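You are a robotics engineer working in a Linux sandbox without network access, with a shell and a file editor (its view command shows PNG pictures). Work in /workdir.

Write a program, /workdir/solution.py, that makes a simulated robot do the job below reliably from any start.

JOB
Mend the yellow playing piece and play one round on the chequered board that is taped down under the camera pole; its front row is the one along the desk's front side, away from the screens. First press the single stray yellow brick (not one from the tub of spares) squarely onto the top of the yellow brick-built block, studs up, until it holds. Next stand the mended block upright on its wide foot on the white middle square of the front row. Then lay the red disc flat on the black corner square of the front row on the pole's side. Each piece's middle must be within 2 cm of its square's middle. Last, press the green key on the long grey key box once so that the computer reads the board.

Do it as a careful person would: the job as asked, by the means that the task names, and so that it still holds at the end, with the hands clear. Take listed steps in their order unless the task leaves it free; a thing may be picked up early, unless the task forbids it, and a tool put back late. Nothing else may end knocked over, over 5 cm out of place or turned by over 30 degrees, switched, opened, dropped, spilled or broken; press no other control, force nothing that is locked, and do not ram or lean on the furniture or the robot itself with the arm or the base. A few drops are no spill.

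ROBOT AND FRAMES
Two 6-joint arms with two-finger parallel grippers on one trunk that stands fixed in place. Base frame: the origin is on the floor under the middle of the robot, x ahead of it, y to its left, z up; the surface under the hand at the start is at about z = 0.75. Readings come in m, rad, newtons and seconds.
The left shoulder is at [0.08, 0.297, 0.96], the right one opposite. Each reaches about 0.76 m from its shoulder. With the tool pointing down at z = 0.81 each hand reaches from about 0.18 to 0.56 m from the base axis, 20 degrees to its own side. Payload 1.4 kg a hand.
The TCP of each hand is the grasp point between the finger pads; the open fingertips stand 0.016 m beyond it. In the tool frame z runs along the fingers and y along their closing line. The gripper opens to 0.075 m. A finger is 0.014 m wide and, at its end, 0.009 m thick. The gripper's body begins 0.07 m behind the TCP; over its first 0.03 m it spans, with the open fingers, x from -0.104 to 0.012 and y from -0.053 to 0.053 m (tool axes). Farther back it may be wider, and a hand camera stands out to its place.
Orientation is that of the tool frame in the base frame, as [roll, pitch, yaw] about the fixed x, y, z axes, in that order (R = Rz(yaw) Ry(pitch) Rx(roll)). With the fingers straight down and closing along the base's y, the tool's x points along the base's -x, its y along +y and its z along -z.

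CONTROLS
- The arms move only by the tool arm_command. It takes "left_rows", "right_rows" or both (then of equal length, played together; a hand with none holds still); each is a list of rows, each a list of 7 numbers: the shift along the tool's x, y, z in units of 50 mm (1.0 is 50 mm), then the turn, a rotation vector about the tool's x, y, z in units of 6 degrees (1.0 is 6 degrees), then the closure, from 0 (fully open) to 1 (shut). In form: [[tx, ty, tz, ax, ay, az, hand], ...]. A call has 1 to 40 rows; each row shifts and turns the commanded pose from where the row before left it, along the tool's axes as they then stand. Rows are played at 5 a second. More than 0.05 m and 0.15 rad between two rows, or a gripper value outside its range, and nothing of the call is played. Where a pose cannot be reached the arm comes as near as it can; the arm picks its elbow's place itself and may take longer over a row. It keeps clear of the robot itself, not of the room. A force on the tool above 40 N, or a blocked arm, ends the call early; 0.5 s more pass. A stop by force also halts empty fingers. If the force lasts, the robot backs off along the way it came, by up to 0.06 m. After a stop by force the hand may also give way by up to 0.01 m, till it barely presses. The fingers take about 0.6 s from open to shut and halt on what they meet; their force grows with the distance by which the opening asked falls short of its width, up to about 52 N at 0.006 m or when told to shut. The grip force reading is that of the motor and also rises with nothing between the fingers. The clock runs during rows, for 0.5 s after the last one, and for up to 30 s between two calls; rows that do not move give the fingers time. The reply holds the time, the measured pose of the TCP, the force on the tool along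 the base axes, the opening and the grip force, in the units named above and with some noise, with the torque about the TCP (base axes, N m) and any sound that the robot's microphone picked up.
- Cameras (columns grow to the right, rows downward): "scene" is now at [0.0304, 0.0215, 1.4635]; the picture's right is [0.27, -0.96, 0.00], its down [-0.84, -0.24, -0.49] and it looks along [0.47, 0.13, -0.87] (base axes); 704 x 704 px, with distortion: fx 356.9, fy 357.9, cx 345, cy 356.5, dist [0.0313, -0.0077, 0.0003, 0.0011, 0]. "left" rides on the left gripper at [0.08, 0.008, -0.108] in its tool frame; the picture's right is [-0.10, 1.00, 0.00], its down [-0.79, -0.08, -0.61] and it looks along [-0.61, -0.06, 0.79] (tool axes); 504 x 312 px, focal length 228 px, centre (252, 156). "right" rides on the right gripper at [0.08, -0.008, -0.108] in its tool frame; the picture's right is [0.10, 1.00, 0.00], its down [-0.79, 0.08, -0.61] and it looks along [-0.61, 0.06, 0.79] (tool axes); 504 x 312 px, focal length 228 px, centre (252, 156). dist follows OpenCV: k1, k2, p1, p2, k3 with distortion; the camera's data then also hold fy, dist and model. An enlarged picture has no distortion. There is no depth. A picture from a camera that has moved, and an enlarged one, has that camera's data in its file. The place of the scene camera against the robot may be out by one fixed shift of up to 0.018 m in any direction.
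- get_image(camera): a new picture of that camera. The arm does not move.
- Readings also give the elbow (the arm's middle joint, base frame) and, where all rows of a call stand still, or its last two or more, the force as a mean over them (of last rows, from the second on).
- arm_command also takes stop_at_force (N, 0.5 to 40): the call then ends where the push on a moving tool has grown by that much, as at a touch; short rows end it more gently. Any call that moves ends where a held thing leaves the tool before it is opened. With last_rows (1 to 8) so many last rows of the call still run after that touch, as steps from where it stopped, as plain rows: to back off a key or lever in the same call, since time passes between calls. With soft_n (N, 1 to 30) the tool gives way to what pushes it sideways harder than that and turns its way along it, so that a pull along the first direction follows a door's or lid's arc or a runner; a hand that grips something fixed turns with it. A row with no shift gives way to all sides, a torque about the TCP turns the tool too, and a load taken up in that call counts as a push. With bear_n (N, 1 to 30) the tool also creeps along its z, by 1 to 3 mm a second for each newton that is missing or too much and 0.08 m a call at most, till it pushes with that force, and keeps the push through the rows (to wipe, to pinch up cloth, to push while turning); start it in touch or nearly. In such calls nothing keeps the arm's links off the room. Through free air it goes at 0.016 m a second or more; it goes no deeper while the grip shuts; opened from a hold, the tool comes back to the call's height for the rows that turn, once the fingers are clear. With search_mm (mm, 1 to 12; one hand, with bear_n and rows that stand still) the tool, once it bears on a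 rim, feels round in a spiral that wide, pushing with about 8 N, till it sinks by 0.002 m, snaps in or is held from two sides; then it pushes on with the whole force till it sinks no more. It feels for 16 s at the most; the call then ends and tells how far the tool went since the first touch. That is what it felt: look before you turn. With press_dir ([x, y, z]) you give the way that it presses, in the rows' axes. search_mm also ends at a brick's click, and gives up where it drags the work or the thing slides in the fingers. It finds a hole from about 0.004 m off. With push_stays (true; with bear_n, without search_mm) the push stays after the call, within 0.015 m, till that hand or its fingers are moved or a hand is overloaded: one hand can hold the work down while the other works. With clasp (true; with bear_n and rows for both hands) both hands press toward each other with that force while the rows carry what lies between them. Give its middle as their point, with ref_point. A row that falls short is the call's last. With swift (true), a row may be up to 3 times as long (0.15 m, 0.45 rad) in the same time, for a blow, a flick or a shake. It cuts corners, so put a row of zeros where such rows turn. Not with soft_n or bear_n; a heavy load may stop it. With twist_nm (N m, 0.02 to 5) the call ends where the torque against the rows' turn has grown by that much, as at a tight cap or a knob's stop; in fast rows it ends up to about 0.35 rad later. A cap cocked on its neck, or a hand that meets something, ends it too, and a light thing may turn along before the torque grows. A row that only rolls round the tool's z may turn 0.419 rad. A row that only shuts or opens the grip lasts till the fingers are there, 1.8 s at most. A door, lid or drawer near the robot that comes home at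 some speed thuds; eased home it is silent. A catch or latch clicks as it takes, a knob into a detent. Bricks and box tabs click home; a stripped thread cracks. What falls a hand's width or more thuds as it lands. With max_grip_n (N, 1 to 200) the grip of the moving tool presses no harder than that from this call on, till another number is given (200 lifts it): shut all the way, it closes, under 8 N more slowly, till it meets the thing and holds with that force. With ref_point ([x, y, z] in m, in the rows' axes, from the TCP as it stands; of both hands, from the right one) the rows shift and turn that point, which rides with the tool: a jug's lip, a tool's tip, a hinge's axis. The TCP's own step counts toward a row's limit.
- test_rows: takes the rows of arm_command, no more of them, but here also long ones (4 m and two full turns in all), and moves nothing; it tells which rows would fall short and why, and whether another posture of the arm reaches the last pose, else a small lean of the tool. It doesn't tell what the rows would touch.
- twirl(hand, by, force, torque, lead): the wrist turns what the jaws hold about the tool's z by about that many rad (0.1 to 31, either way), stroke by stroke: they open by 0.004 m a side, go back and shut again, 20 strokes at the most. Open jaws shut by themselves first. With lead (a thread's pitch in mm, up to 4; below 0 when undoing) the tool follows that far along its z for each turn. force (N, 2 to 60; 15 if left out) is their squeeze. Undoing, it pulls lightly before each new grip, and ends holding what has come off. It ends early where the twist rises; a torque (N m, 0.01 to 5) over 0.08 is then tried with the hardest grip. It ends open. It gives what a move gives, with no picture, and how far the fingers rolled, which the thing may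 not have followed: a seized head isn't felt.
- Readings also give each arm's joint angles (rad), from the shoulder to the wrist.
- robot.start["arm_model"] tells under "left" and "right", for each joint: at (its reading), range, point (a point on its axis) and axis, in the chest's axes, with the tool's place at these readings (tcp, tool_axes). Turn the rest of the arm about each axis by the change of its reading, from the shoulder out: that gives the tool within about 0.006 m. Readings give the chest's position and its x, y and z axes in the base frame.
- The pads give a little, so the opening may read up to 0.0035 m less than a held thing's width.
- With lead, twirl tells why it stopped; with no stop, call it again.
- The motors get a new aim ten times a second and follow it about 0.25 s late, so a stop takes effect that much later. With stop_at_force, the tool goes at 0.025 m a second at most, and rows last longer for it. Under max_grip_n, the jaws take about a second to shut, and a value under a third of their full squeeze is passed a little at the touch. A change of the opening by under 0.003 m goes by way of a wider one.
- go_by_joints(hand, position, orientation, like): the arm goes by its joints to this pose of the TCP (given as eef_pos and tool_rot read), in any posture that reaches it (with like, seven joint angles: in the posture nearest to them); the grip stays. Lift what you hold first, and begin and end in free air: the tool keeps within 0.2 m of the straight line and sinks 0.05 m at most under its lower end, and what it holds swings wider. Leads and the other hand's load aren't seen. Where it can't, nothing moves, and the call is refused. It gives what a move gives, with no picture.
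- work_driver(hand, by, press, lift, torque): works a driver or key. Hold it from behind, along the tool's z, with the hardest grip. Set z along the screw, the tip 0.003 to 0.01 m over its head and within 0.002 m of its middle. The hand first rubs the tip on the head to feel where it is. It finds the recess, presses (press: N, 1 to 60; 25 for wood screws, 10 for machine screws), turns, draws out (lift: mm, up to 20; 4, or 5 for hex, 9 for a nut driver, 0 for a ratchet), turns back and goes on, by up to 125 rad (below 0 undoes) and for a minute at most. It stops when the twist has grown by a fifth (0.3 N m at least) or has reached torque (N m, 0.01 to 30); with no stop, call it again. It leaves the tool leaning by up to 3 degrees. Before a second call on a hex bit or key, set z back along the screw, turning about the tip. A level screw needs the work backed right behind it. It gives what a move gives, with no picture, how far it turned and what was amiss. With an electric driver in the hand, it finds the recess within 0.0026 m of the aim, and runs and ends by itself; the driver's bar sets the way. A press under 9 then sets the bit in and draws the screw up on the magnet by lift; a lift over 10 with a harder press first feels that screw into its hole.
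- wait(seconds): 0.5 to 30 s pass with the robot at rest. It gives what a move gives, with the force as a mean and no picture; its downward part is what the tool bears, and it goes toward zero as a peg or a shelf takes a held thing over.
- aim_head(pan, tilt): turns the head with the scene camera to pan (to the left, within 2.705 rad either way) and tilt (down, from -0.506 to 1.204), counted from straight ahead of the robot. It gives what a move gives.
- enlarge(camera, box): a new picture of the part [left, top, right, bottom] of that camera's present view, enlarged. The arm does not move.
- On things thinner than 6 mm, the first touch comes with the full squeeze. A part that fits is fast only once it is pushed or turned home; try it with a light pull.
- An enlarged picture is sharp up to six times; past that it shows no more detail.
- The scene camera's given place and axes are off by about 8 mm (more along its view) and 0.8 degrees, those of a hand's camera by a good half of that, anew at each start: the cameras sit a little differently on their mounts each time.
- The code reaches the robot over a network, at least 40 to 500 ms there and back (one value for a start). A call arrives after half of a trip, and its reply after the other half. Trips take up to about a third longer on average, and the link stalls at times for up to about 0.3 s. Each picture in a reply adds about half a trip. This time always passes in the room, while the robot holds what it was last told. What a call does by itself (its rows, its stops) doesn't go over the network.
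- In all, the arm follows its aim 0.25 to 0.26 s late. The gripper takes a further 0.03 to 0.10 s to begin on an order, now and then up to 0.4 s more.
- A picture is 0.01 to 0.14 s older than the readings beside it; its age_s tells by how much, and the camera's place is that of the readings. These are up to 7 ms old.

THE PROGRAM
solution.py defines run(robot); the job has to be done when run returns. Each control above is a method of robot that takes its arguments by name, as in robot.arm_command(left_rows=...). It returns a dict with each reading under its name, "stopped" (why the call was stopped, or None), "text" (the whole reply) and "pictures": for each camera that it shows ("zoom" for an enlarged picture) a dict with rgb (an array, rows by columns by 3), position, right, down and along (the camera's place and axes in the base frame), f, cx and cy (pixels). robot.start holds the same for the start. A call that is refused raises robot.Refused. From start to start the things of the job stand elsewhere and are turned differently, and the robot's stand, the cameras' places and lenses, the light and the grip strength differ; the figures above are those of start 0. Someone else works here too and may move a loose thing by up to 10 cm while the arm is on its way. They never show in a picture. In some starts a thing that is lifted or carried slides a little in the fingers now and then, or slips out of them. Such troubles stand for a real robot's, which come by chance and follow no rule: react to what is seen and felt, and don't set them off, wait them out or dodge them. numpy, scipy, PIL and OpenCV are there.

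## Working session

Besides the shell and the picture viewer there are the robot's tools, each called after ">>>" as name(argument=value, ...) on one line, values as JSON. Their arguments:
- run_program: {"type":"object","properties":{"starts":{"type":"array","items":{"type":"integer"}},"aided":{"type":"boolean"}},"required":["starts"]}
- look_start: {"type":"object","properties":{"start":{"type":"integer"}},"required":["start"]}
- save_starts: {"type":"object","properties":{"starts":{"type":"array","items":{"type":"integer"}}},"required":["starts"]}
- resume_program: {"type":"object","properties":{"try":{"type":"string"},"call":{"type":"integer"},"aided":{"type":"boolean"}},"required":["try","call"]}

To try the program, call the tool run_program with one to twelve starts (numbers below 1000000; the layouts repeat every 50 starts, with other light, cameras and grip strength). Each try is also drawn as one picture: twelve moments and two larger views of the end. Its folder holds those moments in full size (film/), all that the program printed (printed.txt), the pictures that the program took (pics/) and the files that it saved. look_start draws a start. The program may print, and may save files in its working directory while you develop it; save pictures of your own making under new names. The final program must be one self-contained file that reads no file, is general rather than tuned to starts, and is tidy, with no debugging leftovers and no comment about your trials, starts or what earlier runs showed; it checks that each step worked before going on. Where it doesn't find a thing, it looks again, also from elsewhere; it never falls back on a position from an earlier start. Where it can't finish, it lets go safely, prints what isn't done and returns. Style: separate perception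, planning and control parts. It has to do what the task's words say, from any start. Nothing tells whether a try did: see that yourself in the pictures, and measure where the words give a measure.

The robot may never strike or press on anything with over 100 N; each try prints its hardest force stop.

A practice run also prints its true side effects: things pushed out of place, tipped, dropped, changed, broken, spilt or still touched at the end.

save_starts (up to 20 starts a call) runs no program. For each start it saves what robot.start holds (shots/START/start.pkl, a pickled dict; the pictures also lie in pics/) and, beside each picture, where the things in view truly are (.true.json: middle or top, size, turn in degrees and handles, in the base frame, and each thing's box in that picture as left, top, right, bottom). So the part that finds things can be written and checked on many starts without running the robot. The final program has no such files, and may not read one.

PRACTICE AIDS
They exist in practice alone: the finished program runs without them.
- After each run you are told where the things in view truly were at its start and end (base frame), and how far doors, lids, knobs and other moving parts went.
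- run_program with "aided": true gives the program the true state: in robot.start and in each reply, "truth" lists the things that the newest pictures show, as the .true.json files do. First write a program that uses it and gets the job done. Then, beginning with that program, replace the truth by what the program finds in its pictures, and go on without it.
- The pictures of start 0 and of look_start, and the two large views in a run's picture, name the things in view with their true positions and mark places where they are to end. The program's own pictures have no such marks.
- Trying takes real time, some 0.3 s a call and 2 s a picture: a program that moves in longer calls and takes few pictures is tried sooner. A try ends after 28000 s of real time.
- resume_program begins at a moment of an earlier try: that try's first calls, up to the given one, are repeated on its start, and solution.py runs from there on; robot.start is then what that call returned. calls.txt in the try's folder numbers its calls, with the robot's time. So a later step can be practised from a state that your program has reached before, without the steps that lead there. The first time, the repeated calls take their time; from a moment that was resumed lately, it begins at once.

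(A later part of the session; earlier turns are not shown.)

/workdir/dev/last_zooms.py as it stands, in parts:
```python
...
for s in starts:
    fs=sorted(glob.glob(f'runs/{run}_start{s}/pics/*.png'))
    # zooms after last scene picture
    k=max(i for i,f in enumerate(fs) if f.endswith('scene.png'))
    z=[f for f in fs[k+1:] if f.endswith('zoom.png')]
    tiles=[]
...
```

View /workdir/dev/lz_a.png

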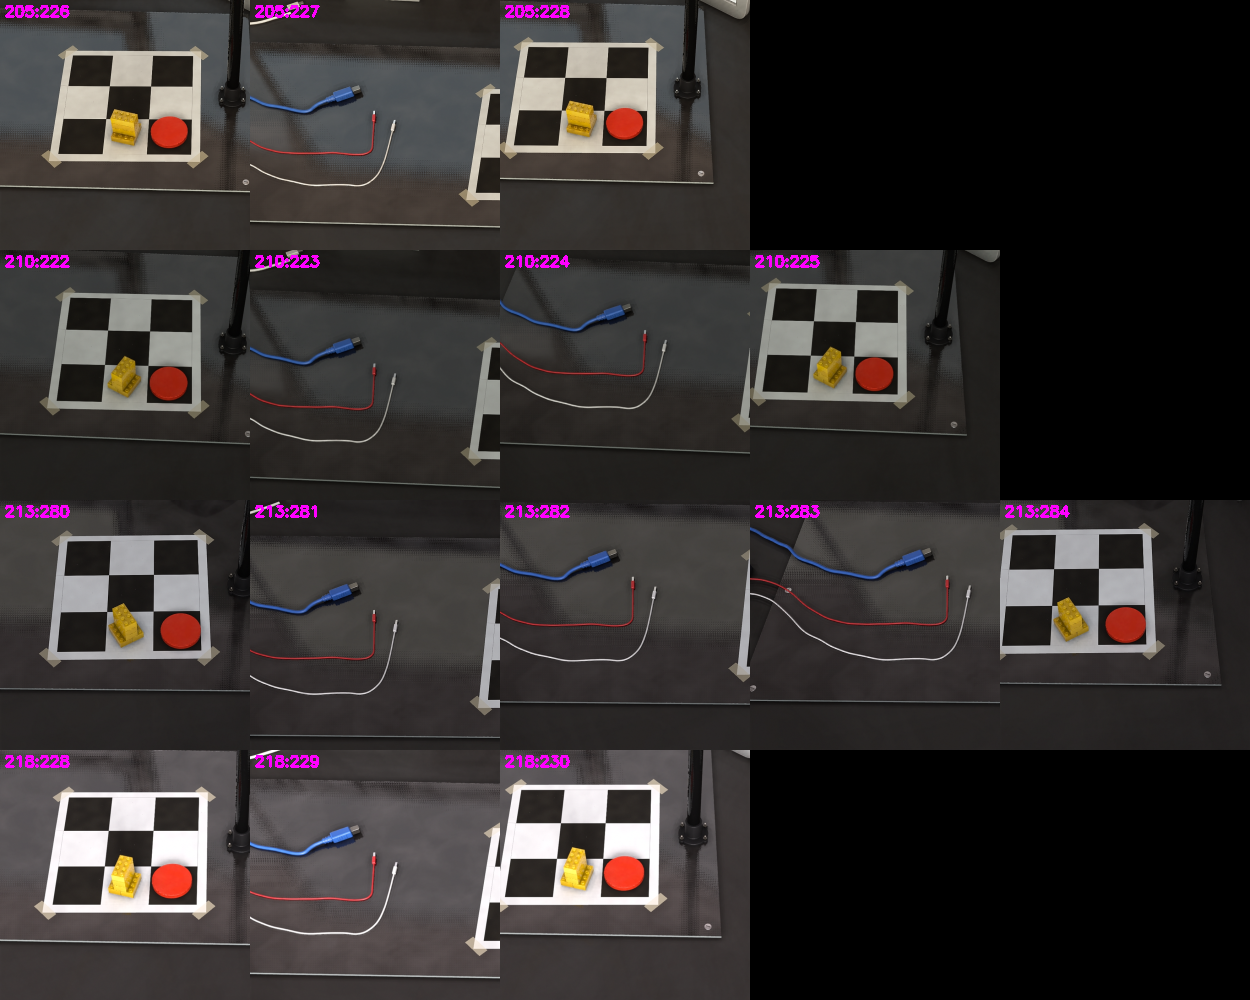

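```bash
cd /workdir; cat > dev/crop_blocks.py <<'EOF'
import sys, glob, os, cv2, numpy as np
run=sys.argv[1]; starts=sys.argv[2:]
tiles=[]
for s in starts:
    fs=sorted(glob.glob(f'runs/{run}_start{s}/pics/*.png'))
    k=max(i for i,f in enumerate(fs) if f.endswith('scene.png'))
    z=[f for f in fs[k+1:] if f.endswith('zoom.png')]
    best=None
    for f in z:
        im=cv2.imread(f); hsv=cv2.cvtColor(im,cv2.COLOR_BGR2HSV)
        m=((hsv[...,0]>15)&(hsv[...,0]<35)&(hsv[...,1]>150)&(hsv[...,2]>50)).astype(np.uint8)
        n,l,st,c=cv2.connectedComponentsWithStats(m)
        if n>1:
            i=1+np.argmax(st[1:,4])
            if best is None or st[i,4]>best[0]: best=(st[i,4],im,c[i],f)
    _,im,c,f=best
    r=int(im.shape[0]*0.11)
    x,y=int(c[0]),int(c[1])
    cr=im[max(0,y-r):y+r,max(0,x-r):x+r]
    cr=cv2.resize(cr,(330,330),interpolation=cv2.INTER_CUBIC)
    g=200/np.percentile(cr.max(2),90)
    cr=np.clip(cr*g,0,255).astype(np.uint8)
    cv2.putText(cr,f'{s}',(4,20),0,0.7,(255,0,255),2)
    tiles.append(cr)
while len(tiles)%4: tiles.append(np.zeros_like(tiles[0]))
cv2.imwrite('dev/crop_blocks.png',np.vstack([np.hstack(tiles[i:i+4]) for i in range(0,len(tiles),4)]))
EOF
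python3 dev/crop_blocks.py 067 200 205 210 213 218 224 227 231 236 242 247 249
```

```text
(no output)
```

View /workdir/dev/crop_blocks.png

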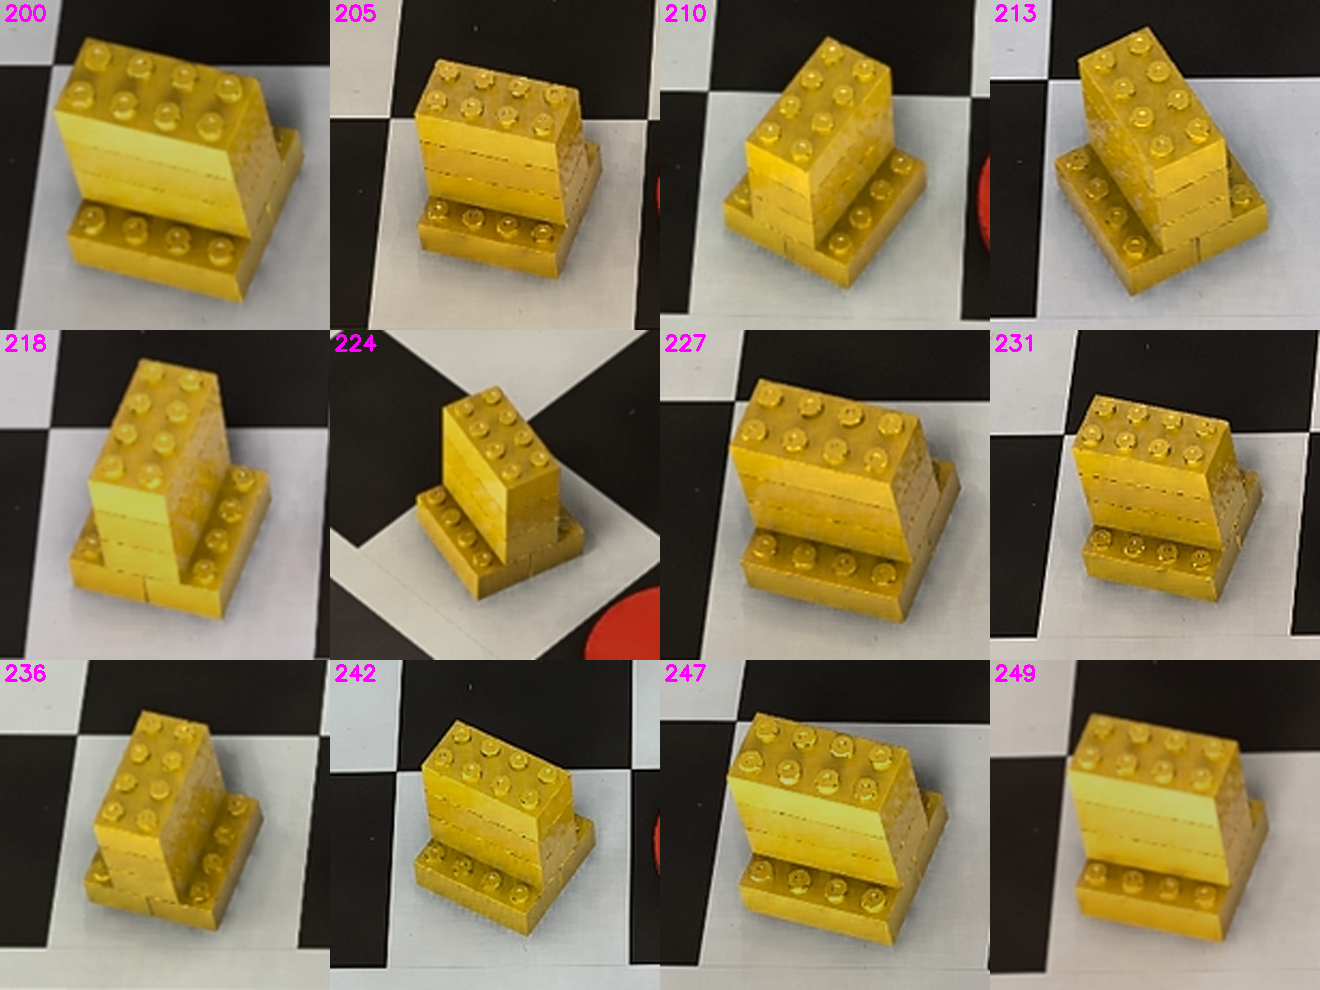

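```bash
cd /workdir; for s in 227 247; do echo "== $s"; awk '{printf "%s:%s:%s ", $1,$2,substr($4,1,5)}' runs/067_start$s/calls.txt | fold -w 220; echo; ls runs/067_start$s/pics | grep png | tr '\n' ' ' | sed 's/.png//g' | fold -w 220; echo; ls runs/067_start$s/film; done
```

```text
== 227
1:5.3:arm_c 2:11.2:arm_c 3:12.6:aim_h 4:12.8:get_i 5:13.1:get_i 6:14.6:enlar 7:16.7:aim_h 8:16.9:get_i 9:17.2:get_i 10:17.5:enlar 11:18.1:enlar 12:19.6:aim_h 13:19.8:get_i 14:20.1:get_i 15:21.4:aim_h 16:21.6:get_i 17:21.
9:get_i 18:22.3:enlar 19:22.6:enlar 20:26.8:enlar 21:27.1:enlar 22:27.5:enlar 23:31.9:arm_c 24:32.1:get_i 25:32.4:enlar 26:34.2:arm_c 27:36.7:arm_c 28:39.0:arm_c 29:39.2:enlar 30:41.1:arm_c 31:41.3:enlar 32:42.9:arm_c 33
:44.2:arm_c 34:46.3:arm_c 35:46.5:enlar 36:49.7:arm_c 37:49.9:enlar 38:50.8:get_i 39:51.0:enlar 40:53.8:arm_c 41:56.1:arm_c 42:56.3:enlar 43:57.2:enlar 44:60.0:arm_c 45:62.3:arm_c 46:62.5:enlar 47:64.7:arm_c 48:64.8:enla
r 49:66.7:arm_c 50:68.2:arm_c 51:68.4:enlar 52:71.4:arm_c 53:71.6:enlar 54:72.6:enlar 55:75.5:arm_c 56:76.8:arm_c 57:78.1:arm_c 58:79.4:arm_c 59:80.7:arm_c 60:82.0:arm_c 61:84.5:arm_c 62:88.6:arm_c 63:89.8:aim_h 64:90.0:
get_i 65:90.3:get_i 66:90.7:enlar 67:93.1:enlar 68:93.4:enlar 69:93.8:enlar 70:99.7:arm_c 71:99.9:get_i 72:100.2:enlar 73:102.0:arm_c 74:104.3:arm_c 75:106.6:arm_c 76:106.8:enlar 77:109.6:arm_c 78:109.8:enlar 79:111.5:ar
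m_c 80:113.8:arm_c 81:115.7:arm_c 82:115.9:enlar 83:125.5:arm_c 84:126.5:arm_c 85:126.7:enlar 86:127.6:get_i 87:131.5:arm_c 88:134.0:arm_c 89:134.2:get_i 90:137.5:arm_c 91:137.7:enlar 92:141.2:arm_c 93:142.7:arm_c 94:144
.3:arm_c 95:145.6:arm_c 96:147.6:arm_c 97:148.9:arm_c 98:150.2:arm_c 99:151.5:arm_c 100:152.8:arm_c 101:154.1:arm_c 102:155.4:arm_c 103:156.8:arm_c 104:157.9:arm_c 105:160.4:arm_c 106:167.2:arm_c 107:168.4:aim_h 108:168.
6:get_i 109:168.9:get_i 110:169.3:enlar 111:171.6:enlar 112:171.9:enlar 113:172.2:enlar 114:181.2:arm_c 115:181.3:get_i 116:181.6:enlar 117:183.2:arm_c 118:185.7:arm_c 119:187.9:arm_c 120:188.2:enlar 121:190.0:arm_c 122:
190.2:enlar 123:191.7:arm_c 124:193.8:arm_c 125:195.9:arm_c 126:196.1:enlar 127:198.9:arm_c 128:200.6:arm_c 129:201.9:arm_c 130:204.4:arm_c 131:209.6:arm_c 132:210.8:aim_h 133:210.9:get_i 134:211.3:get_i 135:211.7:enlar 
136:214.0:enlar 137:214.3:enlar 138:214.7:enlar 139:223.9:arm_c 140:224.1:get_i 141:224.4:enlar 142:225.9:arm_c 143:228.4:arm_c 144:230.7:arm_c 145:233.0:arm_c 146:233.2:enlar 147:235.1:arm_c 148:235.3:enlar 149:236.8:ar
m_c 150:239.2:arm_c 151:241.3:arm_c 152:241.5:enlar 153:246.0:arm_c 154:246.2:enlar 155:246.7:get_i 156:250.0:arm_c 157:252.3:arm_c 158:252.5:get_i 159:255.6:arm_c 160:255.8:enlar 161:258.2:arm_c 162:260.5:arm_c 163:261.
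8:arm_c 164:263.1:arm_c 165:264.4:arm_c 166:265.7:arm_c 167:267.0:arm_c 168:268.3:arm_c 169:269.6:arm_c 170:270.9:arm_c 171:272.2:arm_c 172:273.5:arm_c 173:274.8:arm_c 174:276.1:arm_c 175:277.4:arm_c 176:278.5:arm_c 177:
281.2:arm_c 178:285.8:arm_c 179:287.0:aim_h 180:287.2:get_i 181:287.5:get_i 182:287.8:enlar 183:290.8:enlar 184:291.1:enlar 185:291.5:enlar 186:292.9:aim_h 187:293.1:get_i 188:293.4:get_i 189:293.7:enlar 190:294.2:enlar 
191:304.0:arm_c 192:304.2:get_i 193:304.5:enlar 194:307.5:arm_c 195:309.8:arm_c 196:310.0:get_i 197:310.2:enlar 198:313.4:arm_c 199:313.6:get_i 200:313.9:enlar 201:316.4:arm_c 202:317.7:arm_c 203:319.0:arm_c 204:320.3:ar
m_c 205:321.8:arm_c 206:323.3:arm_c 207:326.4:arm_c 208:332.1:arm_c 209:333.3:aim_h 210:333.5:get_i 211:333.8:get_i 212:334.1:enlar 213:337.1:enlar 214:337.4:enlar 215:337.8:enlar 
000_left 000_right 000_scene 006_scene 007_scene 008_zoom 010_scene 011_scene 012_zoom 013_zoom 015_scene 016_scene 018_scene 019_scene 020_zoom 021_zoom 022_zoom 023_zoom 025_zoom 027_left 028_zoom 034_zoom 036_zoom 041
_zoom 044_zoom 045_left 046_zoom 050_zoom 051_zoom 055_zoom 057_zoom 061_zoom 063_zoom 064_zoom 077_scene 078_scene 079_zoom 080_zoom 081_zoom 082_zoom 085_left 086_zoom 091_zoom 093_zoom 098_zoom 102_zoom 103_left 107_l
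eft 109_zoom 130_scene 131_scene 132_zoom 133_zoom 134_zoom 135_zoom 138_left 139_zoom 143_zoom 145_zoom 150_zoom 158_scene 159_scene 160_zoom 161_zoom 162_zoom 163_zoom 166_left 167_zoom 172_zoom 174_zoom 179_zoom 181_z
oom 182_left 186_left 188_zoom 210_scene 211_scene 212_zoom 213_zoom 214_zoom 215_zoom 217_scene 218_scene 219_zoom 220_zoom 222_right 223_zoom 227_right 228_zoom 230_right 231_zoom 242_scene 243_scene 244_zoom 245_zoom 
246_zoom 247_zoom 
00_0s.png
01_17s.png
02_22s.png
03_56s.png
04_90s.png
05_114s.png
06_167s.png
07_192s.png
08_250s.png
09_293s.png
10_327s.png
11_338s.png
== 247
1:5.7:arm_c 2:10.5:arm_c 3:11.6:aim_h 4:11.7:get_i 5:11.8:get_i 6:12.9:enlar 7:14.7:aim_h 8:14.8:get_i 9:14.9:get_i 10:15.0:enlar 11:15.4:enlar 12:16.8:aim_h 13:16.9:get_i 14:17.0:get_i 15:18.1:aim_h 16:18.2:get_i 17:18.
3:get_i 18:18.5:enlar 19:18.7:enlar 20:27.6:enlar 21:27.7:enlar 22:27.9:enlar 23:39.6:arm_c 24:41.3:arm_c 25:41.4:get_i 26:41.5:enlar 27:43.1:arm_c 28:45.3:arm_c 29:47.5:arm_c 30:47.5:enlar 31:49.8:arm_c 32:49.9:enlar 33
:51.4:arm_c 34:53.5:arm_c 35:55.5:arm_c 36:55.6:enlar 37:59.1:arm_c 38:59.2:enlar 39:61.6:arm_c 40:63.8:arm_c 41:65.0:arm_c 42:66.2:arm_c 43:67.3:arm_c 44:68.5:arm_c 45:69.7:arm_c 46:70.9:arm_c 47:72.0:arm_c 48:73.2:arm_
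c 49:74.4:arm_c 50:75.6:arm_c 51:76.8:arm_c 52:77.9:arm_c 53:79.1:arm_c 54:80.3:arm_c 55:81.5:arm_c 56:82.6:arm_c 57:83.8:arm_c 58:85.0:arm_c 59:86.2:arm_c 60:87.3:arm_c 61:88.5:arm_c 62:89.7:arm_c 63:90.9:arm_c 64:92.0:
arm_c 65:93.2:arm_c 66:94.4:arm_c 67:95.6:arm_c 68:96.7:arm_c 69:97.9:arm_c 70:99.1:arm_c 71:101.5:arm_c 72:110.2:arm_c 73:111.5:arm_c 74:112.6:aim_h 75:112.7:get_i 76:112.8:get_i 77:112.9:enlar 78:113.1:enlar 79:117.8:e
nlar 80:118.0:enlar 81:123.7:arm_c 82:123.7:get_i 83:123.8:enlar 84:125.3:arm_c 85:127.7:arm_c 86:129.9:arm_c 87:130.0:enlar 88:131.8:arm_c 89:131.9:enlar 90:133.3:arm_c 91:134.4:arm_c 92:136.4:arm_c 93:136.5:enlar 94:14
0.0:arm_c 95:140.1:enlar 96:140.3:get_i 97:140.4:enlar 98:143.1:arm_c 99:145.3:arm_c 100:145.4:enlar 101:145.6:enlar 102:148.1:arm_c 103:148.1:enlar 104:150.2:arm_c 105:150.3:enlar 106:152.2:arm_c 107:153.8:arm_c 108:153
.8:enlar 109:156.2:arm_c 110:156.2:enlar 111:156.4:enlar 112:159.1:arm_c 113:160.2:arm_c 114:161.4:arm_c 115:162.6:arm_c 116:163.8:arm_c 117:164.9:arm_c 118:166.1:arm_c 119:167.3:arm_c 120:168.5:arm_c 121:169.7:arm_c 122
:170.8:arm_c 123:173.2:arm_c 124:181.9:arm_c 125:183.3:arm_c 126:184.4:aim_h 127:184.5:get_i 128:184.6:get_i 129:184.8:enlar 130:187.1:enlar 131:187.2:enlar 132:196.6:arm_c 133:198.4:arm_c 134:198.4:get_i 135:198.5:enlar
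 136:200.3:arm_c 137:202.4:arm_c 138:204.6:arm_c 139:204.7:enlar 140:207.2:arm_c 141:207.2:enlar 142:208.7:arm_c 143:210.7:arm_c 144:212.7:arm_c 145:212.7:enlar 146:221.8:arm_c 147:224.0:arm_c 148:224.1:enlar 149:225.2:g
et_i 150:228.0:arm_c 151:230.2:arm_c 152:230.3:get_i 153:233.1:arm_c 154:233.2:enlar 155:236.3:arm_c 156:237.5:arm_c 157:238.6:arm_c 158:239.8:arm_c 159:241.0:arm_c 160:242.2:arm_c 161:243.3:arm_c 162:244.5:arm_c 163:245
.7:arm_c 164:246.9:arm_c 165:248.0:arm_c 166:249.2:arm_c 167:250.4:arm_c 168:251.6:arm_c 169:253.9:arm_c 170:260.6:arm_c 171:261.7:aim_h 172:261.8:get_i 173:261.9:get_i 174:262.1:enlar 175:264.2:enlar 176:264.4:enlar 177
:264.6:enlar 178:274.9:arm_c 179:274.9:get_i 180:275.0:enlar 181:276.4:arm_c 182:278.6:arm_c 183:280.8:arm_c 184:280.9:enlar 185:282.6:arm_c 186:282.7:enlar 187:284.1:arm_c 188:286.0:arm_c 189:288.0:arm_c 190:288.1:enlar
 191:290.0:arm_c 192:291.6:arm_c 193:292.8:arm_c 194:294.9:arm_c 195:300.9:arm_c 196:301.9:aim_h 197:302.0:get_i 198:302.1:get_i 199:302.4:enlar 200:305.4:enlar 201:305.7:enlar 202:316.7:arm_c 203:316.8:get_i 204:316.9:e
nlar 205:318.3:arm_c 206:320.7:arm_c 207:322.9:arm_c 208:322.9:enlar 209:325.3:arm_c 210:325.4:enlar 211:327.1:arm_c 212:327.1:enlar 213:328.4:arm_c 214:330.6:arm_c 215:332.6:arm_c 216:332.7:enlar 217:338.9:arm_c 218:339
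.0:enlar 219:339.2:get_i 220:342.0:arm_c 221:344.2:arm_c 222:344.2:get_i 223:347.4:arm_c 224:347.6:enlar 225:349.9:arm_c 226:351.1:arm_c 227:352.3:arm_c 228:353.5:arm_c 229:354.7:arm_c 230:355.8:arm_c 231:357.0:arm_c 232
:358.2:arm_c 233:359.4:arm_c 234:360.5:arm_c 235:361.7:arm_c 236:362.9:arm_c 237:365.5:arm_c 238:367.6:arm_c 239:372.9:arm_c 240:374.0:aim_h 241:374.1:get_i 242:374.2:get_i 243:374.4:enlar 244:376.1:enlar 245:376.2:enlar
 246:376.4:enlar 247:377.6:aim_h 248:377.6:get_i 249:377.8:get_i 250:377.9:enlar 251:378.3:enlar 252:388.2:arm_c 253:388.3:get_i 254:388.4:enlar 255:391.3:arm_c 256:393.5:arm_c 257:395.7:arm_c 258:395.7:get_i 259:395.8:e
nlar 260:398.4:arm_c 261:398.5:get_i 262:398.6:enlar 263:401.0:arm_c 264:402.2:arm_c 265:403.4:arm_c 266:404.8:arm_c 267:406.1:arm_c 268:409.1:arm_c 269:414.0:arm_c 270:415.0:aim_h 271:415.1:get_i 272:415.2:get_i 273:415
.4:enlar 274:417.1:enlar 275:417.2:enlar 276:417.4:enlar 
000_left 000_right 000_scene 006_scene 007_scene 008_zoom 010_scene 011_scene 012_zoom 013_zoom 015_scene 016_scene 018_scene 019_scene 020_zoom 021_zoom 022_zoom 024_zoom 025_zoom 029_left 030_zoom 035_zoom 037_zoom 042
_zoom 045_zoom 090_scene 091_scene 092_zoom 093_zoom 094_zoom 095_zoom 098_left 099_zoom 103_zoom 106_zoom 110_zoom 113_zoom 114_left 115_zoom 118_zoom 119_zoom 122_zoom 124_zoom 127_zoom 130_zoom 131_zoom 149_scene 150_
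scene 151_zoom 152_zoom 153_zoom 157_left 158_zoom 162_zoom 165_zoom 169_zoom 173_zoom 174_left 177_left 179_zoom 199_scene 200_scene 201_zoom 202_zoom 203_zoom 204_zoom 206_left 207_zoom 212_zoom 214_zoom 218_zoom 226_s
cene 227_scene 228_zoom 229_zoom 230_zoom 232_left 233_zoom 238_zoom 240_zoom 242_zoom 246_zoom 249_zoom 250_left 253_left 255_zoom 273_scene 274_scene 275_zoom 276_zoom 277_zoom 278_zoom 280_scene 281_scene 282_zoom 283
_zoom 285_right 286_zoom 290_right 291_zoom 294_right 295_zoom 304_scene 305_scene 306_zoom 307_zoom 308_zoom 309_zoom 
00_0s.png
01_15s.png
02_40s.png
03_77s.png
04_113s.png
05_156s.png
06_185s.png
07_262s.png
08_318s.png
09_374s.png
10_398s.png
11_417s.png
```

View /workdir/runs/067_start247/film.png

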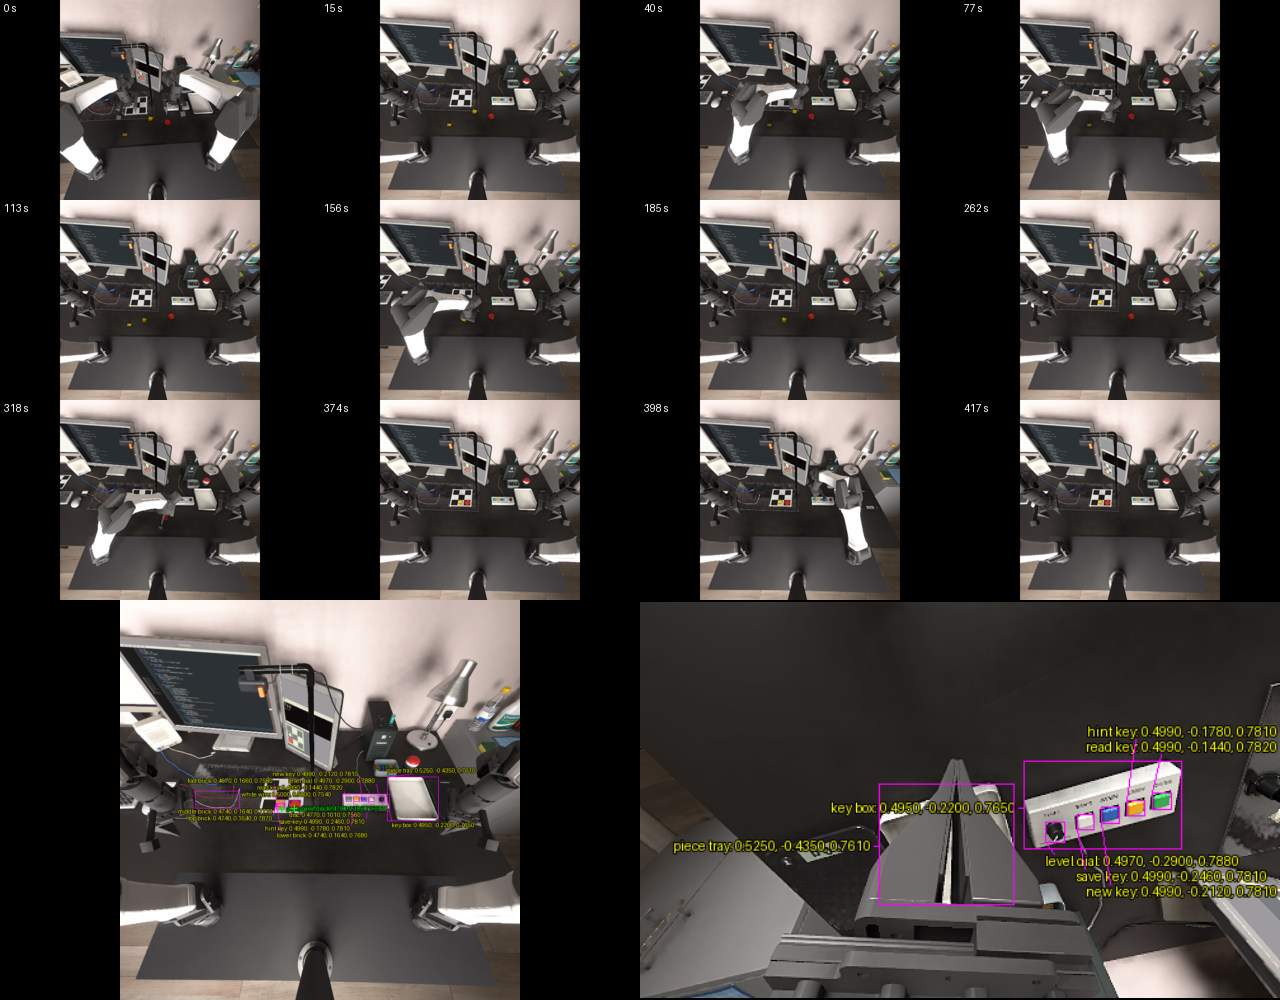

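```bash
cd /workdir; python3 - <<'EOF'
import cv2, numpy as np
rows=[]
for s,names in ((227,['132_zoom','134_zoom','145_zoom','150_zoom','160_zoom','162_zoom']),(247,['201_zoom','203_zoom','214_zoom','218_zoom','228_zoom','229_zoom'])):
    t=[]
    for n in names:
        im=cv2.resize(cv2.imread(f'runs/067_start{s}/pics/{n}.png'),(220,220),interpolation=cv2.INTER_AREA)
        cv2.putText(im,f'{s}:{n[:3]}',(4,16),0,0.5,(255,0,255),2); t.append(im)
    rows.append(np.hstack(t))
cv2.imwrite('dev/slips.png',np.vstack(rows))
EOF
wc -l solution.py src/*.py
```

```text
  1985 solution.py
   100 src/a_geom.py
   181 src/b_shapes.py
   360 src/c_fit.py
   285 src/d_find.py
    89 src/e_chain.py
   286 src/f_plan.py
   253 src/g_arm.py
   431 src/h_job.py
  3970 total
```

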